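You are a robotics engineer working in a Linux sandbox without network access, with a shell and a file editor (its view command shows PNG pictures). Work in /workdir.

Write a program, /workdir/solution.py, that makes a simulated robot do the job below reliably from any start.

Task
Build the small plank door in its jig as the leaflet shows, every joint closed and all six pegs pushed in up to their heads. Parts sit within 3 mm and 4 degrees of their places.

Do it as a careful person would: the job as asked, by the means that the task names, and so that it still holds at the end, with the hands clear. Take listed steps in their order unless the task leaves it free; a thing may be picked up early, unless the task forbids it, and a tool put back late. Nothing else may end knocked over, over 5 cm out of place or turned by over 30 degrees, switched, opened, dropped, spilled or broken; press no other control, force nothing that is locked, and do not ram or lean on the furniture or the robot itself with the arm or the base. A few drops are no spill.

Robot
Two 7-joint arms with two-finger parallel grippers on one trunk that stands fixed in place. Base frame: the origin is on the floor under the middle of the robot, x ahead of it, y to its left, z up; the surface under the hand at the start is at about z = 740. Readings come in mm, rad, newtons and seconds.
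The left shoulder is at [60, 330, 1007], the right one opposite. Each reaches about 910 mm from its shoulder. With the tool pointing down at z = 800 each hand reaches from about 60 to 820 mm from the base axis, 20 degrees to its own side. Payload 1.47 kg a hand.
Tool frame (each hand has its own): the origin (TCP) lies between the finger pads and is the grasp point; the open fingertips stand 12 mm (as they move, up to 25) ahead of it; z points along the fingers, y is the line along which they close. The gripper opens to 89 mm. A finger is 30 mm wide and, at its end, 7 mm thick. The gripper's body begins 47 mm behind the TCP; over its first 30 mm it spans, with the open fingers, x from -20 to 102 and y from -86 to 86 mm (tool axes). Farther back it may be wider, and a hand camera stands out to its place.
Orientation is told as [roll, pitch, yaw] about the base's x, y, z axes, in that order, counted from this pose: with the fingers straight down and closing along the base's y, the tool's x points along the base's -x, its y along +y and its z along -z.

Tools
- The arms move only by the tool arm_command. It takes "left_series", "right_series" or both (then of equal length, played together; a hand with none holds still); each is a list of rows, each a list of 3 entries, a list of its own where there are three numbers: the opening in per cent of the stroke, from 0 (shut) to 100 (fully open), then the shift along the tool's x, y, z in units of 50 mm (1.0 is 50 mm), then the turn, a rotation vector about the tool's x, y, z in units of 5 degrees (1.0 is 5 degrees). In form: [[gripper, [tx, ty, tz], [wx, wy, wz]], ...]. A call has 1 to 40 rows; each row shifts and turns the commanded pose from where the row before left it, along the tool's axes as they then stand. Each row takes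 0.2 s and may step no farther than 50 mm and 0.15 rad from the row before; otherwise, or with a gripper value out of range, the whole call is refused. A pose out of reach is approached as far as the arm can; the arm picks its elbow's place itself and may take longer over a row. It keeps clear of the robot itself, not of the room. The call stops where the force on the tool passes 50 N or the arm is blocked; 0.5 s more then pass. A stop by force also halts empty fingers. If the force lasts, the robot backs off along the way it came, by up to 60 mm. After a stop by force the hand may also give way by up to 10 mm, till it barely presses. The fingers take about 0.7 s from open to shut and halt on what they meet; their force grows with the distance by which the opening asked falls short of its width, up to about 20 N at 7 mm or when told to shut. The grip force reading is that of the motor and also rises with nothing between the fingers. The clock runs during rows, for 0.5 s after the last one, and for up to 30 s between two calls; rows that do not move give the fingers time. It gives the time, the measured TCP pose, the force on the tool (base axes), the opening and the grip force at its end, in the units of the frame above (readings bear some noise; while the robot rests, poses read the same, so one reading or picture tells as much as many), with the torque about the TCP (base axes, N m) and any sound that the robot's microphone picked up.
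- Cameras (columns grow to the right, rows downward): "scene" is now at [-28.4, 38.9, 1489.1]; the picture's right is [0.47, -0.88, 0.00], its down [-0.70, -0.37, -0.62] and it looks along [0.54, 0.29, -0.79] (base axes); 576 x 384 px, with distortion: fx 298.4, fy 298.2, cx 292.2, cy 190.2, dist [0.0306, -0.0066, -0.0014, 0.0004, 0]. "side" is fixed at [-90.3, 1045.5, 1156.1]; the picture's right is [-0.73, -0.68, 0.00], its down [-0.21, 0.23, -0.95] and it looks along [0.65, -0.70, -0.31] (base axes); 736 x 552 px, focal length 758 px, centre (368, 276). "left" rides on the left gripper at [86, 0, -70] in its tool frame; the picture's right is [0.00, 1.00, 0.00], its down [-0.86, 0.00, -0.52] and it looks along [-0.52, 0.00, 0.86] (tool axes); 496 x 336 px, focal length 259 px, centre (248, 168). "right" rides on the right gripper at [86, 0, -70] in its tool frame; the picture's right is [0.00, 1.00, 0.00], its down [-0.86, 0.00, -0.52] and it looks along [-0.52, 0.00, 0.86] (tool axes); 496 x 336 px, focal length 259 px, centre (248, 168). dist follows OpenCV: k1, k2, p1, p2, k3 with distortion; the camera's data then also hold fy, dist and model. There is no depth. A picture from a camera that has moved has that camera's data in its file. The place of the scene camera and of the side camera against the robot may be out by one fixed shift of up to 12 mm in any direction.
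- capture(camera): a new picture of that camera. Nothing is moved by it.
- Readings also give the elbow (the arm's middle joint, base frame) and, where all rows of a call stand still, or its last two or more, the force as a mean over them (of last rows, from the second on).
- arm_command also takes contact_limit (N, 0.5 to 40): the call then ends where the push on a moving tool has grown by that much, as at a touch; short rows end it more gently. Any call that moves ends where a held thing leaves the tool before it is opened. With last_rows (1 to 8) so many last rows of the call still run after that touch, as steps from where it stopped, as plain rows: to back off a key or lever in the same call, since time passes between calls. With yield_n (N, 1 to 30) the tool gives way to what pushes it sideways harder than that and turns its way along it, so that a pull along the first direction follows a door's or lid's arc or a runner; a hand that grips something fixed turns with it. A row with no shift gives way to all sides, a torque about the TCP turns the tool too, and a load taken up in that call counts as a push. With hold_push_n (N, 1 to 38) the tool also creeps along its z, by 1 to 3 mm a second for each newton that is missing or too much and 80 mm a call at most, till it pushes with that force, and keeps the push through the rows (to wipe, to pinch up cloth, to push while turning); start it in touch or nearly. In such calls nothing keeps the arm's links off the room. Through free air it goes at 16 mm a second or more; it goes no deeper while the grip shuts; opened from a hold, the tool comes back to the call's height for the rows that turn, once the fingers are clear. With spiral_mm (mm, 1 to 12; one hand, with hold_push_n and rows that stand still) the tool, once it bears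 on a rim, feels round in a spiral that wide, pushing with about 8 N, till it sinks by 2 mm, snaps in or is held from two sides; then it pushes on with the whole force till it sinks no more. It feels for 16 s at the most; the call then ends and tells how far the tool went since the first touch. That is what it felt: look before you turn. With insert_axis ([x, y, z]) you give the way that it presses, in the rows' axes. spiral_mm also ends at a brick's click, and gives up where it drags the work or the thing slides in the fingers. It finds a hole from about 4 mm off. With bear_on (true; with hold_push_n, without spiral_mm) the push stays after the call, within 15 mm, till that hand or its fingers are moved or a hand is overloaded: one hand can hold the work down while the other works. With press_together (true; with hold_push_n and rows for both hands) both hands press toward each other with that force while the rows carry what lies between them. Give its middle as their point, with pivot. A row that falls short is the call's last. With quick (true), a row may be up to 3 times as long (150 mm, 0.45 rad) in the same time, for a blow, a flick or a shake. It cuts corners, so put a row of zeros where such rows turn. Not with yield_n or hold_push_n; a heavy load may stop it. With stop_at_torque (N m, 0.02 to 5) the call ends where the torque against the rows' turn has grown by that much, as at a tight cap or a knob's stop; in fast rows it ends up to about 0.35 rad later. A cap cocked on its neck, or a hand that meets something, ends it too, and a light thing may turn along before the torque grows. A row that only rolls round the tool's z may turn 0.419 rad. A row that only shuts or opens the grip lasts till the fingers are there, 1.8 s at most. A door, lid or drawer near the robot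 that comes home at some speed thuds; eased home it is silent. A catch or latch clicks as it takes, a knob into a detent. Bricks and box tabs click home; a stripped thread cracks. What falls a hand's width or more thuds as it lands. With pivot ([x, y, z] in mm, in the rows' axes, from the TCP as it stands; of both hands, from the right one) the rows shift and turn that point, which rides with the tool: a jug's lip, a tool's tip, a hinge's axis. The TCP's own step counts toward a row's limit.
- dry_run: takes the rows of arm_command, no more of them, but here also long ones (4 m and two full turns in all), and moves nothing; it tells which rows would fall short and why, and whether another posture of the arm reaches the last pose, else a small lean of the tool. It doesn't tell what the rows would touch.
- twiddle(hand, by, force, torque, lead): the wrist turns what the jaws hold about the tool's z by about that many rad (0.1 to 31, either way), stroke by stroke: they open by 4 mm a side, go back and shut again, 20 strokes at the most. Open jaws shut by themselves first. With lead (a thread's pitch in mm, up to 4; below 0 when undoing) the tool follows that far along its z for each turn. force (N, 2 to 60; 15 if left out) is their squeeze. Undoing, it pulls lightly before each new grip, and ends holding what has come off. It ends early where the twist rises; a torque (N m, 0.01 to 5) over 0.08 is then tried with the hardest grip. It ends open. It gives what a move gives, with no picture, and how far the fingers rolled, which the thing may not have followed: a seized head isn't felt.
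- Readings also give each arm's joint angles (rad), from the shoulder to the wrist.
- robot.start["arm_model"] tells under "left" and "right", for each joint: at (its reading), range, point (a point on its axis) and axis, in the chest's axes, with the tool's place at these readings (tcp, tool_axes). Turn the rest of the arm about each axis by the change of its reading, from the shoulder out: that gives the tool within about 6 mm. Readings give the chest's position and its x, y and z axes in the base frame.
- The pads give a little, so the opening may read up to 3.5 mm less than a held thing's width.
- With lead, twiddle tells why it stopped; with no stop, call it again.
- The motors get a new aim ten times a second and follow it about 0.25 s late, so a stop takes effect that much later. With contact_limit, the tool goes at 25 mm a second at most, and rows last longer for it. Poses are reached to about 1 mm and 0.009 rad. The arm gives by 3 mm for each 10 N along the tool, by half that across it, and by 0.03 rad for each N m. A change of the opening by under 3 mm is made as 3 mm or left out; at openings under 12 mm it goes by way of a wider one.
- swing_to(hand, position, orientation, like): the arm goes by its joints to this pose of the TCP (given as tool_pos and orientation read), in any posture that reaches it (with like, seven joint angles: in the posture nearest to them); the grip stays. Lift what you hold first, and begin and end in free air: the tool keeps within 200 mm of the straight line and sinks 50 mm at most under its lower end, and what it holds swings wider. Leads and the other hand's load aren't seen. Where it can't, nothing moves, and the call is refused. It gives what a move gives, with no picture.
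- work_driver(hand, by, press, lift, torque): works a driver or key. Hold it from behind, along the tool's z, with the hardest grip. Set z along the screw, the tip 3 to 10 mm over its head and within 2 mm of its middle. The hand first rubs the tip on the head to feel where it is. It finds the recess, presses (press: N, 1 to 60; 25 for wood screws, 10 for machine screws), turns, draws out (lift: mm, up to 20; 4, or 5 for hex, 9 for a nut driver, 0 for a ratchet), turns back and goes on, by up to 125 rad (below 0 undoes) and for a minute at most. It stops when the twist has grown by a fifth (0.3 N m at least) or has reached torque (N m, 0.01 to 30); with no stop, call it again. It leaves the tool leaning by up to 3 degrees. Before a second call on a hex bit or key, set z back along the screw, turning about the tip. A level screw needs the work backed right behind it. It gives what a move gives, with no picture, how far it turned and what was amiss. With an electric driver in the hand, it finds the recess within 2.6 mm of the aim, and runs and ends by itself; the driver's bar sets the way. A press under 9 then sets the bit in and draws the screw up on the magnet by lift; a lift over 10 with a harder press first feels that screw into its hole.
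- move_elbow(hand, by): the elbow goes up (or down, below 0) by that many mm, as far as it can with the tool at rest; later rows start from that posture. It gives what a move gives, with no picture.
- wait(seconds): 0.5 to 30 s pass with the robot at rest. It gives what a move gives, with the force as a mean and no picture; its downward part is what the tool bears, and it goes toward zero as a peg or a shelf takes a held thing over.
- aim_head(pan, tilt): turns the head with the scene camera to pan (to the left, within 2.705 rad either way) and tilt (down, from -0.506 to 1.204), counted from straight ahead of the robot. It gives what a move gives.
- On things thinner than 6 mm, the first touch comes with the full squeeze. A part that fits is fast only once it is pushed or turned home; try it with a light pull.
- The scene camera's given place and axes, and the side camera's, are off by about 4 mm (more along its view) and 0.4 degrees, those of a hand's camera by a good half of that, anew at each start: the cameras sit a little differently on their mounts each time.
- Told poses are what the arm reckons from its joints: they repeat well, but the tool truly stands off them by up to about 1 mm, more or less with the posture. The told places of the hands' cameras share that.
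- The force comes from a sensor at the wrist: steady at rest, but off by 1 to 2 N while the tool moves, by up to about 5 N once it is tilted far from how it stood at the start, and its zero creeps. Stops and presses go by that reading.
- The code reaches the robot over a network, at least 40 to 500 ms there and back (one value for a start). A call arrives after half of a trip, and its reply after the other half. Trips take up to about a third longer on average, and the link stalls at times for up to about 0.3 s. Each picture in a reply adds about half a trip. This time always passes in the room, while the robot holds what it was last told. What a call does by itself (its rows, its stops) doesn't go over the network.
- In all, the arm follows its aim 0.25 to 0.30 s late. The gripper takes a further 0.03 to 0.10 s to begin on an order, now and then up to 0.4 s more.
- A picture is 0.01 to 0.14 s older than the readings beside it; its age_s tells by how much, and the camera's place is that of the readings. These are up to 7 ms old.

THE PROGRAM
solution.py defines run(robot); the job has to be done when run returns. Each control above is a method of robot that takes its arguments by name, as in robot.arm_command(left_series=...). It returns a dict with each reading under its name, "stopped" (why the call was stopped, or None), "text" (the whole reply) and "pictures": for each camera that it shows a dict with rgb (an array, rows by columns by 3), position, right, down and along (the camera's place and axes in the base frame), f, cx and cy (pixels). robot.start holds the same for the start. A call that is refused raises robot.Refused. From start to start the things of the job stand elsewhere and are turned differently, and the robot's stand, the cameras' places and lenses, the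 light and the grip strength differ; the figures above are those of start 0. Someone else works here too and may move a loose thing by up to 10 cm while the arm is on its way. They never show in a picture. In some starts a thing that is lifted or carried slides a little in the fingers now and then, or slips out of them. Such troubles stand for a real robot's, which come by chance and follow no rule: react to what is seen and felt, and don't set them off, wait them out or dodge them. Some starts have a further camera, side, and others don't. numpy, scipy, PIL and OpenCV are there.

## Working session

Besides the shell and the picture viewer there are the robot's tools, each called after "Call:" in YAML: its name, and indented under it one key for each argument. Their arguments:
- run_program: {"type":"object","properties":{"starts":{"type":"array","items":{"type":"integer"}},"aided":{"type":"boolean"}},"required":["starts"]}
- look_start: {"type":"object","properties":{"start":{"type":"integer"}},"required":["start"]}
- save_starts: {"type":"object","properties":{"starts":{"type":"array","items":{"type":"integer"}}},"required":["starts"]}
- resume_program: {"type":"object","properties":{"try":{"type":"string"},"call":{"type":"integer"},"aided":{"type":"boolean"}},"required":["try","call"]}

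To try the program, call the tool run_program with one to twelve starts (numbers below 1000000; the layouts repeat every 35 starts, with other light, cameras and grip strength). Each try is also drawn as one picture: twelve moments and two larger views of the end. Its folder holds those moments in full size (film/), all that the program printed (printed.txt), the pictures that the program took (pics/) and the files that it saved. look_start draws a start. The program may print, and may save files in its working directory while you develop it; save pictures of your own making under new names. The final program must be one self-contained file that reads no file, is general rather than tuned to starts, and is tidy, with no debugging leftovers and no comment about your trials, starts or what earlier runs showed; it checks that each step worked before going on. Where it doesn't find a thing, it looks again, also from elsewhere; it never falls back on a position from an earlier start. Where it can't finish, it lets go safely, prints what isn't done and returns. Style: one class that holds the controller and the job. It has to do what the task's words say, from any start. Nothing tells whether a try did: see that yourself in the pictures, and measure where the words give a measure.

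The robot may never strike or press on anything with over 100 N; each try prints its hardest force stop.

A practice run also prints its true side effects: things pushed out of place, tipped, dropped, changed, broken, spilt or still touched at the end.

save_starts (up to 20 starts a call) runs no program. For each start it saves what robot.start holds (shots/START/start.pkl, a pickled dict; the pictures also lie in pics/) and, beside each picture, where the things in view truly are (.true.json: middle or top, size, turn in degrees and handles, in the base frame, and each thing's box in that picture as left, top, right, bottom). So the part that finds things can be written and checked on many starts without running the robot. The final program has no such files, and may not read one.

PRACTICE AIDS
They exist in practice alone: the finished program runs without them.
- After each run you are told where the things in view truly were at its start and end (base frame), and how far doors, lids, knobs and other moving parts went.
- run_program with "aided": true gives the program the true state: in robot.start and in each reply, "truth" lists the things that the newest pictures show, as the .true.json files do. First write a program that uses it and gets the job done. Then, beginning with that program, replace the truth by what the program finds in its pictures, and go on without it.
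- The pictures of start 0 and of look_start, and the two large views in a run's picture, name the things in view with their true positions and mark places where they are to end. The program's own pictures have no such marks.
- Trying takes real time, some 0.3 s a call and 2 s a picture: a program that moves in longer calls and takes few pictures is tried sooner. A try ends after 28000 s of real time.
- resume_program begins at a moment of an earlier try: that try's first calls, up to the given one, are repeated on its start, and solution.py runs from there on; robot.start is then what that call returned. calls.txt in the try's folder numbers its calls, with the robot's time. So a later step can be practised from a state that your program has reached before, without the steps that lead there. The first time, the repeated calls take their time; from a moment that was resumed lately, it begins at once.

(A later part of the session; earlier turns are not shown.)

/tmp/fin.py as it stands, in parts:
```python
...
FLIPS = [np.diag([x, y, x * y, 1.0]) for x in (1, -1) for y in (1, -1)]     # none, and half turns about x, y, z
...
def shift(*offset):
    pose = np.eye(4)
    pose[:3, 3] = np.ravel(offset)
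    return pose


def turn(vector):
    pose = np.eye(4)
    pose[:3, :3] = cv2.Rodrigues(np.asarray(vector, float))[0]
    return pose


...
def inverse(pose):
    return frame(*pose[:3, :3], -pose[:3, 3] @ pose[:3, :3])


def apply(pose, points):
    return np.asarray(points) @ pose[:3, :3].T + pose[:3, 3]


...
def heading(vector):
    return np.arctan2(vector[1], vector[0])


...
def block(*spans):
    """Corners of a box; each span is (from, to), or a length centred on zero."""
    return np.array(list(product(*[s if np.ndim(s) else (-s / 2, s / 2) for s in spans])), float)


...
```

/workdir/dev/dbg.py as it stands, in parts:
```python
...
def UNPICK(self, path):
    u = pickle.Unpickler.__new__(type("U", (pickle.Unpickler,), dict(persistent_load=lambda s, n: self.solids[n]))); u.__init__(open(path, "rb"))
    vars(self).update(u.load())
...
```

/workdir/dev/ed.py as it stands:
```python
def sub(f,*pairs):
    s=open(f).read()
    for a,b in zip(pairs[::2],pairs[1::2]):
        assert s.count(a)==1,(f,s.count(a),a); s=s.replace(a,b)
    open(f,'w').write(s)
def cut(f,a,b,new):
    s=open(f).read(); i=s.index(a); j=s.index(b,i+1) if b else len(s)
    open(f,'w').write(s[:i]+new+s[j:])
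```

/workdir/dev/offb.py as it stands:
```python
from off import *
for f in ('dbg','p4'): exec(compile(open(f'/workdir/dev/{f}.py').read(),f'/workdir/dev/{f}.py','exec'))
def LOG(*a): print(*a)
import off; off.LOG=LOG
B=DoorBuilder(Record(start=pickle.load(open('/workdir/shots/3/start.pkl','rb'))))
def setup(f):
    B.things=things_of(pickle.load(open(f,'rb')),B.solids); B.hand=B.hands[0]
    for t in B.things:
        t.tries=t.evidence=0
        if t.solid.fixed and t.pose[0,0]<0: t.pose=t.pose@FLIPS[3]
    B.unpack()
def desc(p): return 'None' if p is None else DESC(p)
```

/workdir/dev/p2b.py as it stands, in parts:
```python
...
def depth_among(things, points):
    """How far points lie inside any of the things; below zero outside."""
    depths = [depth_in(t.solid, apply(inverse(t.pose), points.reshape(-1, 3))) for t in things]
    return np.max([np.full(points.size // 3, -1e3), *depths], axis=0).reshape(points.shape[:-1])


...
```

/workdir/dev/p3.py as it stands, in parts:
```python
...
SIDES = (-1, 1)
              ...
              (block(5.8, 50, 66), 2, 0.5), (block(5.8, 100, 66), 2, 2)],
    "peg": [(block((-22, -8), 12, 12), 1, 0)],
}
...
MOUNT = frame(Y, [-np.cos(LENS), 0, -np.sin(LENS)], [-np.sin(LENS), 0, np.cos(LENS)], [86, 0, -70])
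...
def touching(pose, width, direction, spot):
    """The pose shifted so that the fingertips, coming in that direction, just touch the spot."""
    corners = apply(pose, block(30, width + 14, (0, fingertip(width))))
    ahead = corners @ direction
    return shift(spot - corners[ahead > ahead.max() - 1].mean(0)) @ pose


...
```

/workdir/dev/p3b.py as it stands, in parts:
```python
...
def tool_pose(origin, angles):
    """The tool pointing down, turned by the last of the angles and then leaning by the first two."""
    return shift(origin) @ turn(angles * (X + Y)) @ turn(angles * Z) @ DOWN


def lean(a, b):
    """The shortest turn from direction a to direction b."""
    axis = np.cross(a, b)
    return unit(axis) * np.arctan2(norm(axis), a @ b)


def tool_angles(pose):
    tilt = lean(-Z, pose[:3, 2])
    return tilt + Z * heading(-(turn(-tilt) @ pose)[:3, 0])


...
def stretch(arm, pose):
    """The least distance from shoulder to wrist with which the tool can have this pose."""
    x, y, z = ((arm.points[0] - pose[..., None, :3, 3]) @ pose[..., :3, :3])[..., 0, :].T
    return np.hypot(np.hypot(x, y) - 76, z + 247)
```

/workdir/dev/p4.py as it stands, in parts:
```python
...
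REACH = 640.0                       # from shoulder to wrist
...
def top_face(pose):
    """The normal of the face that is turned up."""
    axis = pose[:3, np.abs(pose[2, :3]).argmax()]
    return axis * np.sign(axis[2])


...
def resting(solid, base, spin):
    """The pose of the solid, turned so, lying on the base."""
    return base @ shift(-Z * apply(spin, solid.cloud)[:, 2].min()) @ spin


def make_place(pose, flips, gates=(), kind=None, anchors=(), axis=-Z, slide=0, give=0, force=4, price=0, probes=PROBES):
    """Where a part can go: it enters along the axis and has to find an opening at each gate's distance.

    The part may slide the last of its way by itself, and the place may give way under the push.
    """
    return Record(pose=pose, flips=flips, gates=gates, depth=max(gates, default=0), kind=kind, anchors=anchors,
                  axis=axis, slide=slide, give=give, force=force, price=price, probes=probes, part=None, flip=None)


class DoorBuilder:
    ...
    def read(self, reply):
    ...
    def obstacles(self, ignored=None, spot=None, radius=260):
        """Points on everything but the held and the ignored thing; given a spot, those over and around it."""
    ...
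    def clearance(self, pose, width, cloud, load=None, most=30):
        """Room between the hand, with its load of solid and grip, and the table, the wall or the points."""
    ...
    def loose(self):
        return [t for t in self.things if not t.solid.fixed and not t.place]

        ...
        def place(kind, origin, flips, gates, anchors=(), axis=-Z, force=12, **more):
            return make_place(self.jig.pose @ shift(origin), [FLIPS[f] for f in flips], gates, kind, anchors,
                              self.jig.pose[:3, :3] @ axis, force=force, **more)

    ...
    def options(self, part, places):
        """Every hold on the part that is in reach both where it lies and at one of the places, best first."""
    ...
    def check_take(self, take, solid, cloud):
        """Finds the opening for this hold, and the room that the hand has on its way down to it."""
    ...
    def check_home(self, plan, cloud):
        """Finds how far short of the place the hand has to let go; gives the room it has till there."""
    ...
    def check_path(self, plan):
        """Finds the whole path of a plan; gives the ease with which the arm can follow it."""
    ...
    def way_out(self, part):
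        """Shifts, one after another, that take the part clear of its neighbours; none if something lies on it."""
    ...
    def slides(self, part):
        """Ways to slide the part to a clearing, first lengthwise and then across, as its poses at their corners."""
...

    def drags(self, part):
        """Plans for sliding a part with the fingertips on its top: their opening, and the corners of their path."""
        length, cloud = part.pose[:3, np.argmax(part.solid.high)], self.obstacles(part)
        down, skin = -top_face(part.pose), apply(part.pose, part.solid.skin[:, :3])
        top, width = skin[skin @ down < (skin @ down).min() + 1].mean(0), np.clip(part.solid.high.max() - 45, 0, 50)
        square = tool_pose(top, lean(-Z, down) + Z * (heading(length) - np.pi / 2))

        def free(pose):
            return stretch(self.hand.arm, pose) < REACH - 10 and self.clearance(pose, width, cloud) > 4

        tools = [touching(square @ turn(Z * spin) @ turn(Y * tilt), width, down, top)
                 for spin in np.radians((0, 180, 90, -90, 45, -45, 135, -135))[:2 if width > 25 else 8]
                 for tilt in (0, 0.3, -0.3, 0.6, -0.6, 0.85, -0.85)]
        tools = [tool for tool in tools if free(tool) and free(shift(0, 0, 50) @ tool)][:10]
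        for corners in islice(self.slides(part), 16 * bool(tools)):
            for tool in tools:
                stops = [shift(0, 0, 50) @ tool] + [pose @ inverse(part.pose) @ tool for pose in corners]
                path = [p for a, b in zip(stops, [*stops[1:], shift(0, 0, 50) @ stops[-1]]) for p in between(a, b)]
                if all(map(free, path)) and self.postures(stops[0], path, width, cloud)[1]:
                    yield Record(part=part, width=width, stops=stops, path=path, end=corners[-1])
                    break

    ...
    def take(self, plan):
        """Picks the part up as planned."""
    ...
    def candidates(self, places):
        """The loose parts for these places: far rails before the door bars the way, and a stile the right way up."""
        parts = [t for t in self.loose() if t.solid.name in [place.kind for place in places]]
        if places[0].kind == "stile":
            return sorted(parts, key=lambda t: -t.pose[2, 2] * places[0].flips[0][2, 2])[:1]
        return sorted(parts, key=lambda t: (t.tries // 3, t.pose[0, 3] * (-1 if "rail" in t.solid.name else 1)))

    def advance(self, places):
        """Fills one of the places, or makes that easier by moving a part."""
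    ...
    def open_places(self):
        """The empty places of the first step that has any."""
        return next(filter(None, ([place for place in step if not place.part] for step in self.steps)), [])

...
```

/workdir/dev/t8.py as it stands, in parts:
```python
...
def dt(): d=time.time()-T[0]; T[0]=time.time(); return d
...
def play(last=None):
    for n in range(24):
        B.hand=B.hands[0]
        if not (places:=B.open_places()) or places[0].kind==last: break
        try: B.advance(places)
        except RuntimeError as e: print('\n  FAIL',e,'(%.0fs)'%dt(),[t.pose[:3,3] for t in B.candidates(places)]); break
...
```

```bash
cd /workdir; grep -v "   text\|   move\|swing\|  view" runs/025_start151/log.txt | sed -n '/slipped out/,$p' | grep -v "track stile\|probe" | cut -c1-170 | head -70; grep -B8 "slipped out" runs/025_start151/log.txt | cut -c1-250; cat dev/sh2.py; cat dev/t42.py
```

```text
  938 SETBACK the peg slipped out
  938 CHECKPOINT 444 view 112
  968   find peg 0.22 0.22 [591.74 256.01 751.17]
 1064   find peg 0.11 0.11 [592.03 254.02 766.82]
 1075   track peg unseen 132
 1076   track peg 132 [0.79 0.79 0.56] [469.83 540.46 767.13] [-0.03  0.16  0.07 -9.07  0.   -0.  ]
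 1079 PLAN peg at [470. 540. 767.] -> [619. 240. 787.] cost 1.7 ease 0.48 w 12/26 pick [ -0. -20.   0.] home [  0. -20.   0.] short 0 grip [-36.  -0.  14.] n67
 1088   track peg 51 [0.67] [469.82 540.52 767.12] [-0.01  0.06 -0.   -0.   -0.   -0.01]
 1092   track peg 50 [0.74] [469.86 540.54 767.19] [ 0.03  0.    0.07 -0.    0.01 -0.  ]
 1100   track peg 24 [0.44 0.36 0.48] [432.31 541.15 840.74] [-0.09  0.   -0.32 -0.    7.42  0.  ]
 1115   track peg 22 [0.39 0.55 0.19] [559.65 239.93 785.61] [-0.24  0.01 -1.04  0.   -7.18  0.  ]
 1117   track peg 29 [0.61 0.46 0.61] [583.48 240.56 786.61] [-0.07  0.04 -0.34  0.    0.7   0.01]
 1130   home level -0.4 short 0
 1144   track peg 132 [0.75 0.52 0.75 0.37 0.32 0.38 0.18 0.17 0.18 0.12 0.11 0.11 0.09 0.12 0.11 0.05 0.05 0.05] [619.74 239.53 786.17] [ 0.31 -0.43 -1.22 12.4  -0.02  0
 1144   inspect peg [ 0.31 -0.43 -1.22 12.4  -0.02  0.01] [ 1.31 -0.31]
 1144 CHECKPOINT 584 view 152
 1154   track peg 132 [0.81 0.81 0.58] [470.12 503.01 766.75] [ 0.26  0.71 -0.25 -9.66 -0.01 -0.01]
 1159 PLAN peg at [470. 503. 767.] -> [619. 405. 787.] cost 2.4 ease 0.34 w 12/26 pick [ -0. -30.  -0.] home [  0. -30.   0.] short 0 grip [-37.  -0.  10.] n19
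 1164   track peg 51 [0.71] [470.16 503.09 766.81] [ 0.04  0.07  0.08 -0.    0.   -0.01]
 1168   track peg 35 [0.74] [470.19 503.08 767.  ] [ 0.03 -0.04  0.19 -0.    0.02  0.01]
 1176   track peg 20 [0.6  0.46 0.3 ] [431.99 503.27 841.55] [ 0.02 -0.    0.45 -0.   -0.39  0.  ]
 1180   track peg 20 [0.54 0.5  0.29] [560.03 405.19 787.41] [-0.04 -0.01  0.07 -0.   -0.27 -0.  ]
 1183   track peg 22 [0.48 0.34 0.23] [583.96 405.24 786.78] [-0.03 -0.02  0.   -0.   -0.06 -0.  ]
 1193   home level -1.3 short 0
 1205   track peg 132 [0.74 0.7  0.51 0.34 0.34 0.27 0.14 0.16 0.12 0.04 0.07 0.05 0.03 0.03 0.03 0.02 0.02 0.02] [619.51 405.77 786.27] [ -0.16   0.59  -0.64 -13.62  -0.
 1205   inspect peg [ -0.16   0.59  -0.64 -13.62  -0.01   0.  ] [0.88 0.16]
 1205 CHECKPOINT 621 view 161
 1211   track peg unseen 132
 1212   track peg 132 [0.83 0.83 0.57] [470.2  -41.25 767.28] [ 0.09  0.65  0.19 -9.45 -0.   -0.  ]
 1213 PLAN peg at [470. -41. 767.] -> [619.  75. 787.] cost 1.6 ease 1.00 w 12/26 pick [  0. -20.   0.] home [  0. -20.   0.] short 0 grip [-36.  -0.  15.] n19
 1218   track peg 51 [0.72] [470.16 -41.28 767.23] [-0.04 -0.02 -0.05  0.   -0.01 -0.  ]
 1222   track peg 48 [0.78] [470.14 -41.25 767.15] [-0.02  0.04 -0.08 -0.   -0.01 -0.01]
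 1229   track peg 24 [0.66 0.57 0.65] [431.34 -41.22 842.38] [ 0.04 -0.06 -0.06 -0.    0.29 -0.01]
 1233   track peg 23 [0.65 0.63 0.62] [557.75  75.69 787.67] [ 0.03  0.01 -0.02 -0.   -0.08  0.  ]
 1235   track peg 24 [0.63 0.58 0.51] [582.31  75.72 787.33] [ 0.01 -0.01 -0.06  0.    0.16 -0.  ]
 1247   home level -1.7 short 0
 1260   track peg 132 [0.79 0.56 0.79 0.39 0.33 0.39 0.13 0.14 0.15 0.06 0.05 0.05 0.04 0.04 0.04 0.02 0.02 0.02] [619.82  74.52 786.41] [-0.17 -0.44 -0.54  5.39 -0.02 -0
 1260   inspect peg [-0.17 -0.44 -0.54  5.39 -0.02 -0.01] [0.7  0.17]
 1260 CHECKPOINT 657 view 170
 1274   track peg unseen 132
 1274   track peg 132 [0.82 0.82 0.61] [470.24 -79.28 767.38] [ 0.1   0.62  0.28 -9.76 -0.   -0.  ]
 1275 PLAN peg at [470. -79. 767.] -> [619.  75. 953.] cost 5.1 ease 1.00 w 12/26 pick [-0. -0.  0.] home [ 0. -0.  0.] short 0 grip [-27.  -1.   9.] n22
 1280   track peg 51 [0.62] [470.16 -79.29 767.32] [-0.08  0.   -0.06  0.   -0.01 -0.  ]
 1284   track peg 51 [0.66] [470.13 -79.35 767.27] [-0.03 -0.06 -0.06  0.   -0.01  0.01]
 1290   track peg 42 [0.66 0.54 0.63] [432.43 -79.35 841.53] [-0.1   0.01 -0.25  0.    0.52  0.01]
 1295   track peg 38 [0.71 0.72 0.66] [559.59  73.81 951.86] [-0.01  0.07 -0.2  -0.   -1.03  0.03]
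 1298   track peg 46 [0.73 0.59 0.7 ] [583.78  74.19 952.68] [ 0.08  0.    0.01 -0.    0.97  0.01]
 1311   home level -15.9 short 0
 1326   track peg 132 [0.82 0.53 0.82 0.33 0.3  0.33 0.09 0.1  0.09 0.05 0.04 0.05 0.03 0.03 0.03 0.03 0.02 0.02] [619.15  74.98 952.41] [ 0.05 -0.52 -0.43 13.43 -0.02 -0
 1326   inspect peg [ 0.05 -0.52 -0.43 13.43 -0.02 -0.  ] [ 0.68 -0.04]
 1326 CHECKPOINT 697 view 179
 1333   track peg 132 [0.8  0.79 0.55] [ 469.97 -117.06  766.97] [ -0.2    0.84  -0.15 -10.41  -0.01  -0.01]
 1333 PLAN peg at [ 470. -117.  767.] -> [619. 405. 953.] cost 5.1 ease 0.77 w 12/26 pick [-0. -0.  0.] home [ 0. -0.  0.] short 0 grip [-27.   0.   9.] n31
 1337   track peg 51 [0.63] [ 469.93 -117.09  766.93] [-0.04 -0.02 -0.04 -0.   -0.01  0.  ]
 1340   track peg 51 [0.7] [ 469.97 -117.19  766.96] [ 0.03 -0.11  0.01  0.    0.    0.01]
 1346   track peg 38 [0.68 0.63 0.61] [ 431.32 -116.88  841.71] [-0.03  0.01 -0.06  0.   -0.56  0.01]
 1352   track peg 42 [0.74 0.74 0.7 ] [557.7  405.53 952.44] [0.07 0.08 0.01 0.   0.24 0.02]
 1355   track peg 41 [0.74 0.72 0.7 ] [582.83 405.97 952.66] [ 0.09  0.06  0.01  0.   -0.14  0.02]
 1367   home level -8.0 short 0
 1383   track peg 132 [0.46 0.41 0.43 0.77 0.57 0.57 0.34 0.32 0.33 0.16 0.14 0.16 0.07 0.06 0.08 0.05 0.05 0.05] [613.45 406.   952.01] [-5.08  0.13 -0.67  0.06 -0.02  0
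 1383   inspect peg [-5.08  0.13 -0.67  0.06 -0.02  0.01] [0.69 5.08]
 1398   pressed -18.367715908673098
 1418   track peg 132 [0.79 0.65 0.79 0.28 0.26 0.28 0.07 0.08 0.07 0.05 0.05 0.05 0.03 0.03 0.03 0.02 0.02 0.02] [619.02 405.46 952.98] [ 0.09 -0.17 -0.47 13.67 -0.01 -0
 1418   inspect peg [ 0.09 -0.17 -0.47 13.67 -0.01 -0.  ] [ 0.51 -0.09]
 1418 CHECKPOINT 750 view 190
 1445   find peg 0.12 0.12 [578.77 100.85 847.05]
 1525   find peg 0.64 0.64 [597.36 268.45 756.16]
 1539   track peg 131 [0.8  0.   0.56] [597.25 269.92 757.96] [ 0.89  0.32  2.13  1.19 -9.64  2.51]
 1548 PLAN none peg [597.25 269.92 757.96]
 1561   track peg 175 [0.78 0.59 0.62] [596.86 269.32 759.18] [-0.76  0.24  1.16  0.16 -0.34 -0.1 ]
  919    move [434.61 578.91 781.07] miss [ 0.05  0.49  0.65  0.01 -0.   -0.21] F [ 0.6 -0.8  0.5] [0.12 0.1  0.05] 12.0   [-0.97  0.21  0.4   2.52  0.68  0.18  1.89]
  922    move [396.61 578.95 781.13] miss [-0.4   0.22 -0.58  0.03  0.05 -0.16] F [ 0.8 -0.7  0.2] [0.1  0.13 0.04] 12.0 {'contact_limit': 25}  [-1.06  0.14  0.44  2.6   0.83  0.2   1.71]
  926    move [396.61 578.95 856.13] miss [-0.92  0.62 -0.88  0.04 -0.03 -0.16] F [ 0.7 -0.8 -0.3] [0.11 0.1  0.03] 12.0 {'contact_limit': 25}  [-1.06 -0.12  0.39  2.6   0.63  0.45  1.93]
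  926    view 111
  926   track peg 27 [0.62 0.64 0.62] [432.32 578.39 840.59] [ 0.14  0.    0.11  0.   -0.44 -0.  ]
  927    text every row is in reach
  935    move [482.44 348.56 855.9 ] miss [-0.28 -0.67 -0.8   0.19  0.16  0.2 ] F [ 0.4 -0.9 -0.1] [0.12 0.05 0.04] 12.0   [-0.31 -0.13  0.29  2.68  0.19  0.26 -1.31]
  938    text stopped in row 10 (left hand): the held thing left the tool; the commanded pose is now the measured one
  938 SETBACK the peg slipped out
from off import *
# sh2.py cols scale run:idx[t|n] ...   t: tones
S=make_solids(); ims=[]; lab=[]; C={}
for a in sys.argv[3:]:
    run,i=a.split(':'); mode=i.lstrip('0123456789'); i=int(i[:len(i)-len(mode)])
    if '_' not in run: run='*_start'+run
    if run not in C: C[run]=records(run)
    R=C[run]; v=view_of(R[i]); T=things_of(R[i+('a' in mode)]['things'],S)
    ims.append(cv2.merge([np.uint8(v.tones[...,k]/MAP_SCALE*255*w) for k,w in ((0,.4),(1,1),(2,1))]) if 't' in mode else draw(v,[] if 'n' in mode else T,1)); lab.append(a)
    if float(sys.argv[2])>1: ims[-1]=cv2.resize(ims[-1],None,fx=float(sys.argv[2]),fy=float(sys.argv[2])) if 't' in mode else draw(v,[] if 'n' in mode else T,float(sys.argv[2]))
mont(ims,int(sys.argv[1]),'/workdir/view/a.png',min(1,float(sys.argv[2])),lab)
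from t8 import *
UNPICK(B,f'../runs/023_start108/state_563.pkl'); self=B
part=[t for t in B.loose() if t.solid.name=='board'][0]; flat=levelled(part.pose); print(part.pose, B.way_out(part))
for k in range(3): print(len(list(islice(B.slides(part),16))),'slides', len(list(islice(B.drags(part),3))),'drags')
length, cloud = part.pose[:3, np.argmax(part.solid.high)], self.obstacles(part)
down, skin = -top_face(part.pose), apply(part.pose, part.solid.skin[:, :3])
top, width = skin[skin @ down < (skin @ down).min() + 1].mean(0), np.clip(part.solid.high.max() - 45, 0, 50)
square = tool_pose(top, lean(-Z, down) + Z * (heading(length) - np.pi / 2))
for spin in (0,180,90,-90):
    T=[touching(square @ turn(Z * np.radians(spin)) @ turn(Y * tilt), width, down, top) for tilt in (0, 0.3, -0.3, 0.6, -0.6, 0.85, -0.85)]
    print(spin,np.array([B.clearance(t,width,cloud) for t in T]),np.array([B.clearance(shift(0,0,50)@t,width,cloud) for t in T]),np.array([stretch(B.hand.arm,t) for t in T]).round())
```

```bash
cd /workdir/dev; grep -n "  view" ../runs/025_start151/log.txt | tail -2; N=$(grep "  view" ../runs/025_start151/log.txt | tail -1 | awk '{print $3}'); python3 sh2.py 3 1 025_start151:$((N-1))n 025_start151:${N}n 025_start151:112n 025_start151:113n 025_start151:114n 025_start151:115n 025_start151:116n 025_start151:117n 025_start151:118n
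```

```text
1532: 2240    view 315
1535: 2242    view 316
```

View /workdir/view/a.png

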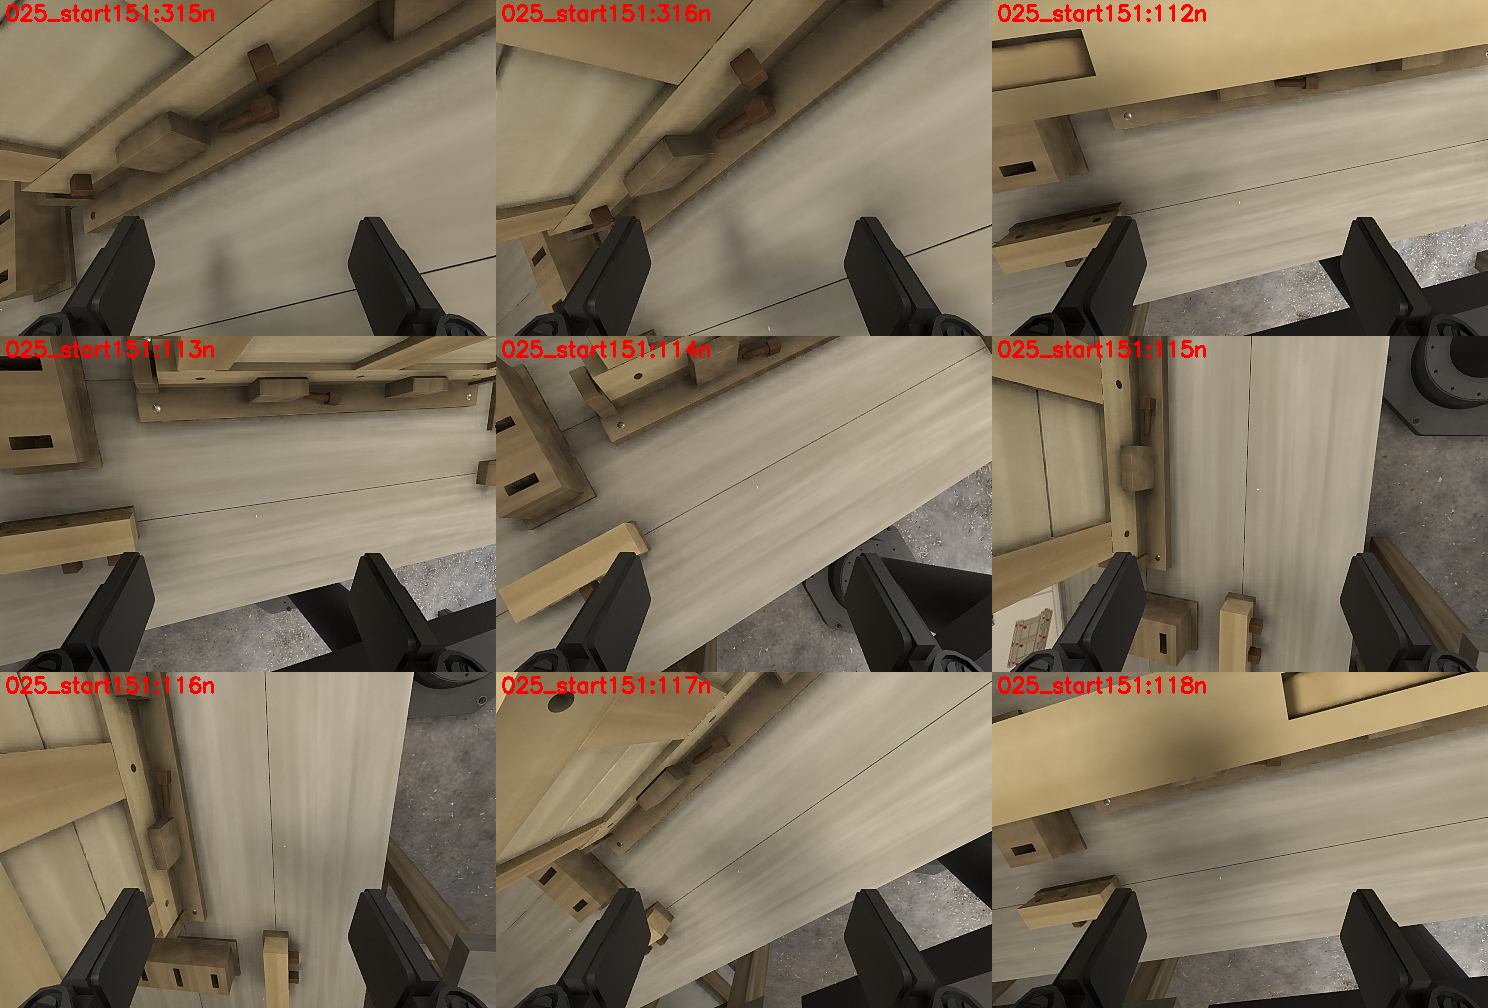

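```bash
cd /workdir/dev; pkill -f t45.py; cp p4.py p4_025.py; cp p3.py p3_025.py; cp p2b.py p2b_025.py; cp /tmp/mc.txt mc_before.txt; cat > t46.py <<'E'
# planning only: pegs lying at random before the door
from t8 import *
def prepare(s,k):
    setup(sorted(glob.glob(f'../runs/*_start{s}/things.pkl'))[-1])
    rng=np.random.default_rng(k)
    order=sum(B.steps[:-1],[])+B.steps[-1][:4]+B.steps[-1][5:]
    for pl in order:
        t=[t for t in B.candidates([pl])][0]; t.pose=pl.pose@pl.flips[0]; t.place,pl.part,pl.flip=pl,t,pl.flips[0]
    part=B.candidates(B.open_places())[0]; part.tries=0; others=[t for t in B.things if t is not part]
    while True:
        x,y=-15-abs(rng.normal())*50,rng.uniform(-260,260)
        base=B.jig.pose@shift(x,y,14*(x>-40 and abs(y)<220))@turn(Z*rng.uniform(-3.14,3.14))
        pose=resting(part.solid,base,turn(Y*0.06))
        if depth_among(others,apply(pose,part.solid.cloud)).max()<0.3: break
    part.pose=pose; return part
if __name__=='__main__':
  for k in (range(*map(int,sys.argv[1].split(':'))) if ':' in sys.argv[1] else map(int,sys.argv[1:])):
    s=[61,68,45,124,73,36,70,89][k%8]
    part=prepare(s,k)
    print('\n==',k,'jig',B.jig.pose[:2,3].round(),'at',(part.pose-B.jig.pose)[:3,3].round(),'yaw %.0f'%np.degrees(heading(part.pose[:,0])),end=' ')
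    for n in range(6):
        B.hand=B.hands[0]
        if not (places:=B.open_places()): break
        try: B.advance(places)
        except RuntimeError as e: print('\n  FAIL',e,'(%.0fs)'%dt()); break
    print('\n RESULT',k,'OK' if part.place else 'BAD',part.tries,flush=True)
E
timeout 150 python3 t46.py 0:16 > /tmp/a.txt & timeout 150 python3 t46.py 16:32 > /tmp/b.txt; wait; cat /tmp/a.txt /tmp/b.txt | grep "^==\|RESULT" | sed 's/PLAN none.*//;s/ RESULT [0-9]*//' | paste - - | cut -c1-100
```

```text
== 0 jig [522. 240.] at [-80. 119.   5.] yaw 16 p1.00/0(0s) 	 OK 1
== 1 jig [573. 289.] at [-80. -98.   5.] yaw -28 p0.61/0(0s) 	 OK 1
== 2 jig [622. 240.] at [-137.   52.    5.] yaw 82 p1.00/0(0s) 	 OK 1
== 3 jig [672. 240.] at [-117. -137.    5.] yaw 108 p1.00/0(0s) 	 OK 1
== 4 jig [721. 240.] at [-89.  -3.   5.] yaw 0 p1.00/0(0s) 	 OK 1
== 5 jig [622. 289.] at [ -43. -236.    5.] yaw -162 	 OK 2
== 6 jig [521. 340.] at [-68. -81.   5.] yaw -47 p0.69/0(1s) 	 OK 1
== 7 jig [672. 239.] at [-110.  254.    5.] yaw -102 	 OK 2
== 8 jig [522. 240.] at [-102.  253.    5.] yaw -65 	 OK 2
== 9 jig [573. 289.] at [-24. 254.   5.] yaw 175 	 OK 2
== 10 jig [622. 240.] at [ -70. -152.    5.] yaw 118 	 OK 2
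== 11 jig [672. 240.] at [-107.  -68.    5.] yaw 4 p1.00/0(0s) 	 OK 1
== 12 jig [721. 240.] at [-51. -78.   5.] yaw -97 	 BAD 0
== 13 jig [622. 289.] at [-106.  185.    5.] yaw 112 p1.00/0(0s) 	 OK 1
== 14 jig [521. 340.] at [-161.   74.    5.] yaw 17 p0.71/0(0s) 	 OK 1
== 15 jig [672. 239.] at [ -87. -237.    5.] yaw 26 p0.95/0(0s) 	 OK 1
== 16 jig [522. 240.] at [-67.  63.   5.] yaw -172 	 OK 2
== 17 jig [573. 289.] at [ -70. -176.    5.] yaw 21 p0.90/0(0s) 	 OK 1
== 18 jig [622. 240.] at [-37. 113.  19.] yaw -79 	 OK 2
== 19 jig [672. 240.] at [-76. 136.   5.] yaw -15 p0.29/0(0s) 	 OK 1
== 20 jig [721. 240.] at [-33. -20.  19.] yaw -136 	 BAD 0
== 21 jig [622. 289.] at [-99.  68.   5.] yaw 173 p0.19/0(1s) 	 OK 1
== 22 jig [521. 340.] at [ -85. -156.    5.] yaw -148 	 OK 2
== 23 jig [672. 239.] at [-131.   80.    5.] yaw 127 p1.00/0(0s) 	 OK 1
== 24 jig [522. 240.] at [-83. -49.   5.] yaw 27 p1.00/0(0s) 	 OK 1
== 25 jig [573. 289.] at [-67. 149.   5.] yaw -136 	 OK 2
== 26 jig [622. 240.] at [-111. -138.    5.] yaw -156 p1.00/0(1s) 	 OK 1
== 27 jig [672. 240.] at [-78. -97.   5.] yaw -136 	 OK 2
== 28 jig [721. 240.] at [-75. 200.   5.] yaw 96 	 OK 2
== 29 jig [622. 289.] at [-35.   3.  19.] yaw 7 p1.00/0(1s) 	 OK 1
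== 30 jig [521. 340.] at [-94. -37.   5.] yaw -147 p1.00/0(1s) 	 OK 1
== 31 jig [672. 239.] at [-102. -112.    5.] yaw -71 p0.70/0(0s) 	 OK 1
```

```bash
cd /workdir/dev; python3 - <<'E'
from ed import sub
sub('p3.py','''    "peg": [(block((-22, -8), 12, 12), 1, 0)],''','''    "peg": [(block((-22, -8), 12, 12), 1, 0), (block(44, 11, 11), 0, 3)],''')
sub('t46.py','x,y=-15-abs(rng.normal())*50,rng.uniform(-260,260)','x,y=(-15-abs(rng.normal())*50 if k<100 else rng.uniform(-62,-17)),rng.uniform(-260,260)')
E
cat > t47.py <<'E'
from t8 import *
UNPICK(B,sys.argv[1]); B.hands[1].mount=MOUNT.copy(); play(); print()
E
python3 t47.py ../runs/025_start151/state_879.pkl
timeout 170 python3 t46.py 100:120 > /tmp/a.txt & timeout 170 python3 t46.py 120:140 > /tmp/b.txt; wait; cat > mcs.py <<'E'
import re,sys
t=''.join(open(f).read() for f in sys.argv[1:]); n=b=0
for blk in t.split('\n== ')[1:]:
    if 'RESULT' in blk:
        n+=1; b+='BAD' in blk
        print(re.sub(r'(PLAN|p\d).*','',blk.split('\n')[0]), ' '.join(re.findall(r'DRAG \w|ASIDE \w|w \d+|BAD|OK',blk)))
print(b,'bad of',n)
E
python3 mcs.py /tmp/a.txt /tmp/b.txt
```

```text
PLAN none peg [597.37 270.03 757.87]

  FAIL no part can be taken (15s) [array([597.37, 270.03, 757.87])]

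100 jig [721. 240.] at [-60. 246.   5.] yaw 35  w 35 OK
101 jig [622. 289.] at [ -41. -244.    5.] yaw 142  w 142 DRAG l OK
102 jig [521. 340.] at [-38. 248.   5.] yaw 172  w 172 DRAG l OK
103 jig [672. 239.] at [-60. 180.   5.] yaw -46  OK
104 jig [522. 240.] at [-56. -65.   5.] yaw 91  w 91 DRAG l OK
105 jig [573. 289.] at [-39. -54.  19.] yaw -106  BAD
106 jig [622. 240.] at [-41. 242.   5.] yaw -130  DRAG l OK
107 jig [672. 240.] at [ -25. -141.   19.] yaw -100  BAD
108 jig [721. 240.] at [-34.  17.  19.] yaw 20  w 20 OK
109 jig [622. 289.] at [-37. 178.  19.] yaw 90  w 90 BAD
110 jig [521. 340.] at [-20.   6.  19.] yaw 76  w 76 BAD
111 jig [672. 239.] at [-32. 139.  19.] yaw -141  BAD
112 jig [522. 240.] at [-57. 179.   5.] yaw 107  w 107 DRAG l OK
113 jig [573. 289.] at [-35. -21.  19.] yaw 179  w 179 BAD
114 jig [622. 240.] at [ -37. -173.   19.] yaw -66  BAD
115 jig [672. 240.] at [-34. -47.  19.] yaw -102  BAD
116 jig [721. 240.] at [-19. 229.   5.] yaw -172  BAD
117 jig [622. 289.] at [-31. -56.  19.] yaw -115  BAD
118 jig [521. 340.] at [-35.   2.  19.] yaw 37  w 37 OK
119 jig [672. 239.] at [ -37. -251.    5.] yaw 22  w 22 DRAG l OK
120 jig [522. 240.] at [-33.  40.  19.] yaw 23  w 23 OK
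121 jig [573. 289.] at [-36.  49.  19.] yaw 105  w 105 BAD
122 jig [622. 240.] at [ -21. -243.    5.] yaw 49  w 49 DRAG l OK
123 jig [672. 240.] at [-22.   7.  19.] yaw -92  BAD
124 jig [721. 240.] at [-39.  85.  19.] yaw 73  w 73 BAD
125 jig [622. 289.] at [ -54. -208.    5.] yaw 101  w 101 DRAG l OK
126 jig [521. 340.] at [-62. 230.   5.] yaw -156  DRAG l OK
127 jig [672. 239.] at [ -59. -151.    5.] yaw -72  DRAG l OK
128 jig [522. 240.] at [-32. -15.  19.] yaw -24  OK
129 jig [573. 289.] at [-28. 149.  19.] yaw -53  BAD
130 jig [622. 240.] at [-62.   4.   5.] yaw 77  w 77 DRAG l OK
131 jig [672. 240.] at [-22. 149.  19.] yaw 71  w 71 BAD
132 jig [721. 240.] at [-55. 158.   5.] yaw 88  w 88 DRAG l OK
133 jig [622. 289.] at [-36.  51.  19.] yaw -94  BAD
134 jig [521. 340.] at [-60. -89.   5.] yaw 95  w 95 DRAG l OK
135 jig [672. 239.] at [ -37. -114.   19.] yaw 144  w 144 BAD
136 jig [522. 240.] at [ -35. -129.   19.] yaw 94  w 94 BAD
137 jig [573. 289.] at [-34. -17.  19.] yaw -9  OK
138 jig [622. 240.] at [-36. 148.  19.] yaw 22  w 22 OK
139 jig [672. 240.] at [-59. 234.   5.] yaw -149  DRAG l OK
18 bad of 40
```

```bash
cd /workdir/dev; cat > t48.py <<'E'
from t46 import *
from collections import Counter
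for k in map(int,sys.argv[1:]):
    if k: part=prepare([61,68,45,124,73,36,70,89][k%8],k)
    else: UNPICK(B,'../runs/025_start151/state_879.pkl'); part=B.loose()[0]
    print('==',k,B.way_out(part), sum(len(g.origins) for g in part.solid.grips if g.width>40))
    spots=B.spots(part,FLIPS); cloud=B.obstacles(part,part.pose[:3,3],220)
    c=Counter(); good=[]
    for p in B.options(part,spots[:2]):
        if p.take.room is None:
            B.check_take(p.take,part.solid,cloud); c[p.take.width,p.take.room>0]+=1
            if p.take.room: good.append(p)
    print(c)
    for p in good[:8]:
        r=B.check_home(p,B.obstacles(part,p.place.pose[:3,3],300)); print(p.take.width,p.take.room,np.degrees(tool_angles(p.take.pose)).round(),np.degrees(tool_angles(p.home)).round(),p.place.pose[:3,3],r,r and B.check_path(p))
    print('slides',len(list(islice(B.slides(part),16))), 'drags', len(list(islice(B.drags(part),6))), dt())
E
python3 t48.py 0 109 136 113
```

```text
== 0 [array([0., 0., 0.]), array([  0.,   0., 250.])] 850
Counter({(np.float64(12.0), False): 116})
slides 16 drags 0 2.2846150398254395
== 109 [array([0., 0., 0.]), array([ 0.,  0., 75.])] 850
Counter({(np.float64(12.0), False): 116})
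slides 16 drags 0 1.6130366325378418
== 136 [array([0., 0., 0.]), array([ 0.,  0., 75.])] 850
Counter({(np.float64(12.0), False): 116})
slides 16 drags 0 1.7311856746673584
== 113 [array([0., 0., 0.]), array([  0.,   0., 250.])] 850
Counter({(np.float64(12.0), False): 112})
slides 16 drags 0 1.7493107318878174
```

```bash
cd /workdir/dev; cp p3_025.py p3.py; python3 - <<'E'
from ed import sub
src=open('p4.py').read()
a=src.index('    def drags(self, part):'); b=src.index('        for corners in islice(self.slides(part)')
src=src[:a]+'''    def drags(self, part):
        """Plans for sliding a part with the fingertips on its top: their opening, and the corners of their path."""
        cloud, width = self.obstacles(part), np.clip(part.solid.high.max() - 45, 0, 50)

        def free(pose):
            return stretch(self.hand.arm, pose) < REACH - 10 and self.clearance(pose, width, cloud, most=3) >= 3

        tools = list(islice((t for t in fingerings(part, width) if free(t) and free(shift(0, 0, 50) @ t)), 12))
'''+src[b:]
src=src.replace('''def make_place(''','''def fingerings(part, width):
    """Tool poses with the fingertips on the part's top: the surest first, then those that get into corners."""
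    down, skin = -top_face(part.pose), apply(part.pose, part.solid.skin[:, :3])
    face, length = skin[skin @ down < (skin @ down).min() + 1], part.pose[:3, np.argmax(part.solid.high)]
    square = tool_pose((0, 0, 0), lean(-Z, down) + Z * (heading(length) - np.pi / 2) * (width > 0))
    corners = [face[(face @ square[:3, :2] @ signs).argmax()] for signs in product(SIDES, SIDES)]
    spots = [face.mean(0)] + [0.35 * face.mean(0) + 0.65 * corner for corner in corners]
    spins = np.radians((0, 180, 90, -90, 45, -45, 135, -135))[:2 if width > 25 else 8]
    both_tips = [(Y * tilt, 0) for tilt in (0, 0.3, -0.3, 0.6, -0.6, 0.85, -0.85)]
    one_tip = product((0.85 * X, -0.85 * X), (0, 10, -10))
    for spot, spin, (tilt, aside) in [*product(spots, spins, both_tips), *product(spots, spins, one_tip)]:
        yield touching(square @ turn(Z * spin) @ turn(tilt), width, down, spot) @ shift(aside, 0, 0)


def make_place(''',1)
open('p4.py','w').write(src)
E
python3 t47.py ../runs/025_start151/state_879.pkl; sed -i "s/|w \\\\d+//" mcs.py
timeout 170 python3 t46.py 105 107 109 110 111 113 114 115 116 117 > /tmp/a.txt & timeout 170 python3 t46.py 121 123 124 129 131 133 135 136 12 20 > /tmp/b.txt; wait; python3 mcs.py /tmp/a.txt /tmp/b.txt
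```

```text
PLAN none peg [597.37 270.03 757.87]

  DRAG left peg [array([581., 267.]), array([581., 267.]), array([484., 182.])] [ -3. -49. -88.] [ -0. -49. -90.] (15s) p1.00/0(0s) 
105 jig [573. 289.] at [-39. -54.  19.] yaw -106  DRAG l OK
107 jig [672. 240.] at [ -25. -141.   19.] yaw -100  DRAG l OK
109 jig [622. 289.] at [-37. 178.  19.] yaw 90  DRAG l OK
110 jig [521. 340.] at [-20.   6.  19.] yaw 76  BAD
111 jig [672. 239.] at [-32. 139.  19.] yaw -141  BAD
113 jig [573. 289.] at [-35. -21.  19.] yaw 179  BAD
114 jig [622. 240.] at [ -37. -173.   19.] yaw -66  DRAG l OK
115 jig [672. 240.] at [-34. -47.  19.] yaw -102  DRAG l OK
116 jig [721. 240.] at [-19. 229.   5.] yaw -172  BAD
117 jig [622. 289.] at [-31. -56.  19.] yaw -115  DRAG l OK
121 jig [573. 289.] at [-36.  49.  19.] yaw 105  DRAG l OK
123 jig [672. 240.] at [-22.   7.  19.] yaw -92  BAD
124 jig [721. 240.] at [-39.  85.  19.] yaw 73  DRAG l OK
129 jig [573. 289.] at [-28. 149.  19.] yaw -53  DRAG l OK
131 jig [672. 240.] at [-22. 149.  19.] yaw 71  DRAG l OK
133 jig [622. 289.] at [-36.  51.  19.] yaw -94  BAD
135 jig [672. 239.] at [ -37. -114.   19.] yaw 144  DRAG l OK
136 jig [522. 240.] at [ -35. -129.   19.] yaw 94  DRAG l OK
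12 jig [721. 240.] at [-51. -78.   5.] yaw -97  DRAG l OK
20 jig [721. 240.] at [-33. -20.  19.] yaw -136  BAD
7 bad of 20
```

```bash
cd /workdir/dev; cat > t49.py <<'E'
from t46 import *
from collections import Counter
for k in map(int,sys.argv[1:]):
    if k: part=prepare([61,68,45,124,73,36,70,89][k%8],k)
    else: UNPICK(B,'../runs/023_start108/state_563.pkl'); part=[t for t in B.loose() if t.solid.name=='board'][0]
    cloud=B.obstacles(part); w=np.clip(part.solid.high.max() - 45, 0, 50)
    T=list(fingerings(part,w)); c0=np.array([B.clearance(t,w,cloud,most=9) for t in T]); c1=np.array([B.clearance(shift(0,0,50)@t,w,cloud,most=9) for t in T])
    print('==',k,(c0>=3).sum(),((c0>=3)&(c1>=3)).sum(),np.sort(c0)[-4:])
    S=list(islice(B.slides(part),16)); print([(np.round((h-p)[:2,3]),np.round((e-p)[:2,3]),round(np.degrees(heading((e@inverse(p))[:,0])))) for p,h,e in S])
E
python3 t49.py 111 113 133 20 116 0; sed -n '/def slides/,/def plan_drag/p' p4.py
```

```text
== 111 9 7 [4.14 4.14 5.96 5.96]
[(array([0., 0.]), array([-76.,  14.]), 30), (array([0., 0.]), array([-76., -36.]), 30), (array([0., 0.]), array([-76.,  14.]), 60), (array([0., 0.]), array([-76., -36.]), 60), (array([0., 0.]), array([-76.,  14.]), 0), (array([0., 0.]), array([-76., -36.]), 0), (array([0., 0.]), array([-76.,  14.]), -30), (array([0., 0.]), array([-76., -36.]), -30), (array([0., 0.]), array([-76., -86.]), 30), (array([0., 0.]), array([-76., -86.]), 60), (array([0., 0.]), array([-126.,  -36.]), 0), (array([0., 0.]), array([-76., -86.]), -30), (array([0., 0.]), array([-76., -86.]), 0), (array([0., 0.]), array([-126.,   14.]), 0), (array([0., 0.]), array([-76.,  64.]), 0), (array([0., 0.]), array([-126.,  -86.]), 0)]
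== 113 10 7 [4.95 4.95 4.97 4.97]
[(array([0., 0.]), array([-104., -138.]), 0), (array([0., 0.]), array([-104.,  -88.]), 0), (array([0., 0.]), array([-103.,  -38.]), 0), (array([0., 0.]), array([-103.,   12.]), 0), (array([0., 0.]), array([-53., -38.]), -90), (array([0., 0.]), array([-53., -38.]), 90), (array([0., 0.]), array([-104., -138.]), -30), (array([0., 0.]), array([-103.,   62.]), 0), (array([0., 0.]), array([-53.,  12.]), -90), (array([0., 0.]), array([-53.,  12.]), 90), (array([0., 0.]), array([-104., -138.]), 30), (array([-40.,   0.]), array([-104., -188.]), 0), (array([0., 0.]), array([-54., -88.]), -90), (array([0., 0.]), array([-54., -88.]), 90), (array([0., 0.]), array([-104.,  -88.]), 30), (array([0., 0.]), array([-104.,  -88.]), -30)]
== 133 0 0 [0.97 0.97 1.12 2.93]
[(array([0., 0.]), array([-63., -15.]), 0), (array([0., 0.]), array([-63.,  35.]), 0), (array([0., 0.]), array([-63., -65.]), 0), (array([0., 0.]), array([-63.,  85.]), 0), (array([0., 0.]), array([ -63., -115.]), 0), (array([0., 0.]), array([ -63., -165.]), 0), (array([ -3., -40.]), array([ -63., -215.]), 0), (array([0., 0.]), array([-63.,  35.]), 30), (array([0., 0.]), array([-63., -15.]), 30), (array([0., 0.]), array([-113.,   35.]), 0), (array([0., 0.]), array([-113.,  -15.]), 0), (array([0., 0.]), array([-113.,   85.]), 0), (array([0., 0.]), array([-63., 135.]), 0), (array([0., 0.]), array([-113.,  -65.]), 0), (array([0., 0.]), array([-63.,  85.]), 30), (array([0., 0.]), array([-63., -65.]), 30)]
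== 20 2 0 [1.25 1.33 3.9  3.9 ]
[(array([0., 0.]), array([-127.,   47.]), 0), (array([0., 0.]), array([-127.,   -3.]), 0), (array([0., 0.]), array([-127.,   97.]), 0), (array([0., 0.]), array([-127.,   47.]), -30), (array([0., 0.]), array([-127.,   47.]), 30), (array([0., 0.]), array([-127.,   -3.]), -30), (array([0., 0.]), array([-127.,   -3.]), 30), (array([0., 0.]), array([-127.,  -53.]), 0), (array([0., 0.]), array([-127.,   97.]), -30), (array([0., 0.]), array([-127.,   97.]), 30), (array([0., 0.]), array([-127.,  147.]), 0), (array([0., 0.]), array([-127.,   47.]), -60), (array([0., 0.]), array([-127.,   47.]), 60), (array([0., 0.]), array([-127.,   -3.]), -60), (array([0., 0.]), array([-127.,   -3.]), 60), (array([0., 0.]), array([-127.,  -53.]), -30)]
== 116 4 4 [3.96 3.96 3.97 3.97]
[(array([-40.,  -6.]), array([-144.,  -92.]), 0), (array([-40.,  -6.]), array([-144.,  -92.]), -30), (array([-40.,  -6.]), array([-144.,  -92.]), 30), (array([-40.,  -6.]), array([-144., -142.]), 0), (array([-40.,  -6.]), array([-144.,  -42.]), 0), (array([-40.,  -6.]), array([-144.,  -42.]), -30), (array([-40.,  -6.]), array([-144.,  -92.]), -60), (array([-40.,  -6.]), array([-144.,  -92.]), 60), (array([-40.,  -6.]), array([-144., -142.]), -30), (array([-40.,  -6.]), array([-144., -142.]), 30), (array([-40.,  -6.]), array([-94., -42.]), 0), (array([-79., -12.]), array([-144., -192.]), 0), (array([-40.,  -6.]), array([-144.,  -92.]), -90), (array([-40.,  -6.]), array([-144.,  -92.]), 90), (array([-40.,  -6.]), array([-144., -142.]), -60), (array([-40.,  -6.]), array([-144., -142.]), 60)]
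== 0 71 63 [9. 9. 9. 9.]
[]
    def slides(self, part):
        """Ways to slide the part to a clearing, first lengthwise and then across, as its poses at their corners."""
        flat = levelled(part.pose)
        length, cloud = flat[:3, np.argmax(part.solid.high)] * (X + Y), self.obstacles(part)
        tree, rim = cKDTree(cloud[cloud[:, 2] < part.pose[2, 3] + 20, :2]), part.solid.edges[::3, :3]

        def room(pose):
            return np.minimum(tree.query(apply(pose, rim)[:, :2], distance_upper_bound=9)[0] / 9, 1).mean()

        def widens(a, b):
            step = offset(a, b)
            rooms = [room(nudge(a, step * share)) for share in np.linspace(0, 1, 6 + int(norm(step) / 15))]
            return (np.maximum.accumulate(rooms) - rooms).max() < 0.06

        halts = [halt for run in range(-240, 241, 40) if widens(part.pose, halt := shift(run * length) @ part.pose)]
        ways, used = [], set()
        for price, base in self.clearings(part, flat):
            end = resting(part.solid, base, flat)
            for halt in halts:
                run, across = norm((halt - part.pose)[:2, 3]), norm((end - halt)[:2, 3])
                if across < 200 and norm((end - part.pose)[:2, 3]) > 25:
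                    ways.append((price + abs(heading(base[:, 0])) / 3 + (run + across) / 200, halt, end))
        for _, halt, end in sorted(ways, key=lambda way: way[0])[:1500]:
            if id(end) not in used and widens(halt, end):
                used.add(id(end))
                yield part.pose, halt, end

    def drags(self, part):
        """Plans for sliding a part with the fingertips on its top: their opening, and the corners of their path."""
        cloud, width = self.obstacles(part), np.clip(part.solid.high.max() - 45, 0, 50)

        def free(pose):
            return stretch(self.hand.arm, pose) < REACH - 10 and self.clearance(pose, width, cloud, most=3) >= 3

        tools = list(islice((t for t in fingerings(part, width) if free(t) and free(shift(0, 0, 50) @ t)), 12))
        for corners in islice(self.slides(part), 16 * bool(tools)):
            for tool in tools:
                stops = [shift(0, 0, 50) @ tool] + [pose @ inverse(part.pose) @ tool for pose in corners]
                path = [p for a, b in zip(stops, [*stops[1:], shift(0, 0, 50) @ stops[-1]]) for p in between(a, b)]
                if all(map(free, path)) and self.postures(stops[0], path, width, cloud)[1]:
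                    yield Record(part=part, width=width, stops=stops, path=path, end=corners[-1])
                    break

    def plan_drag(self, part, places):
```

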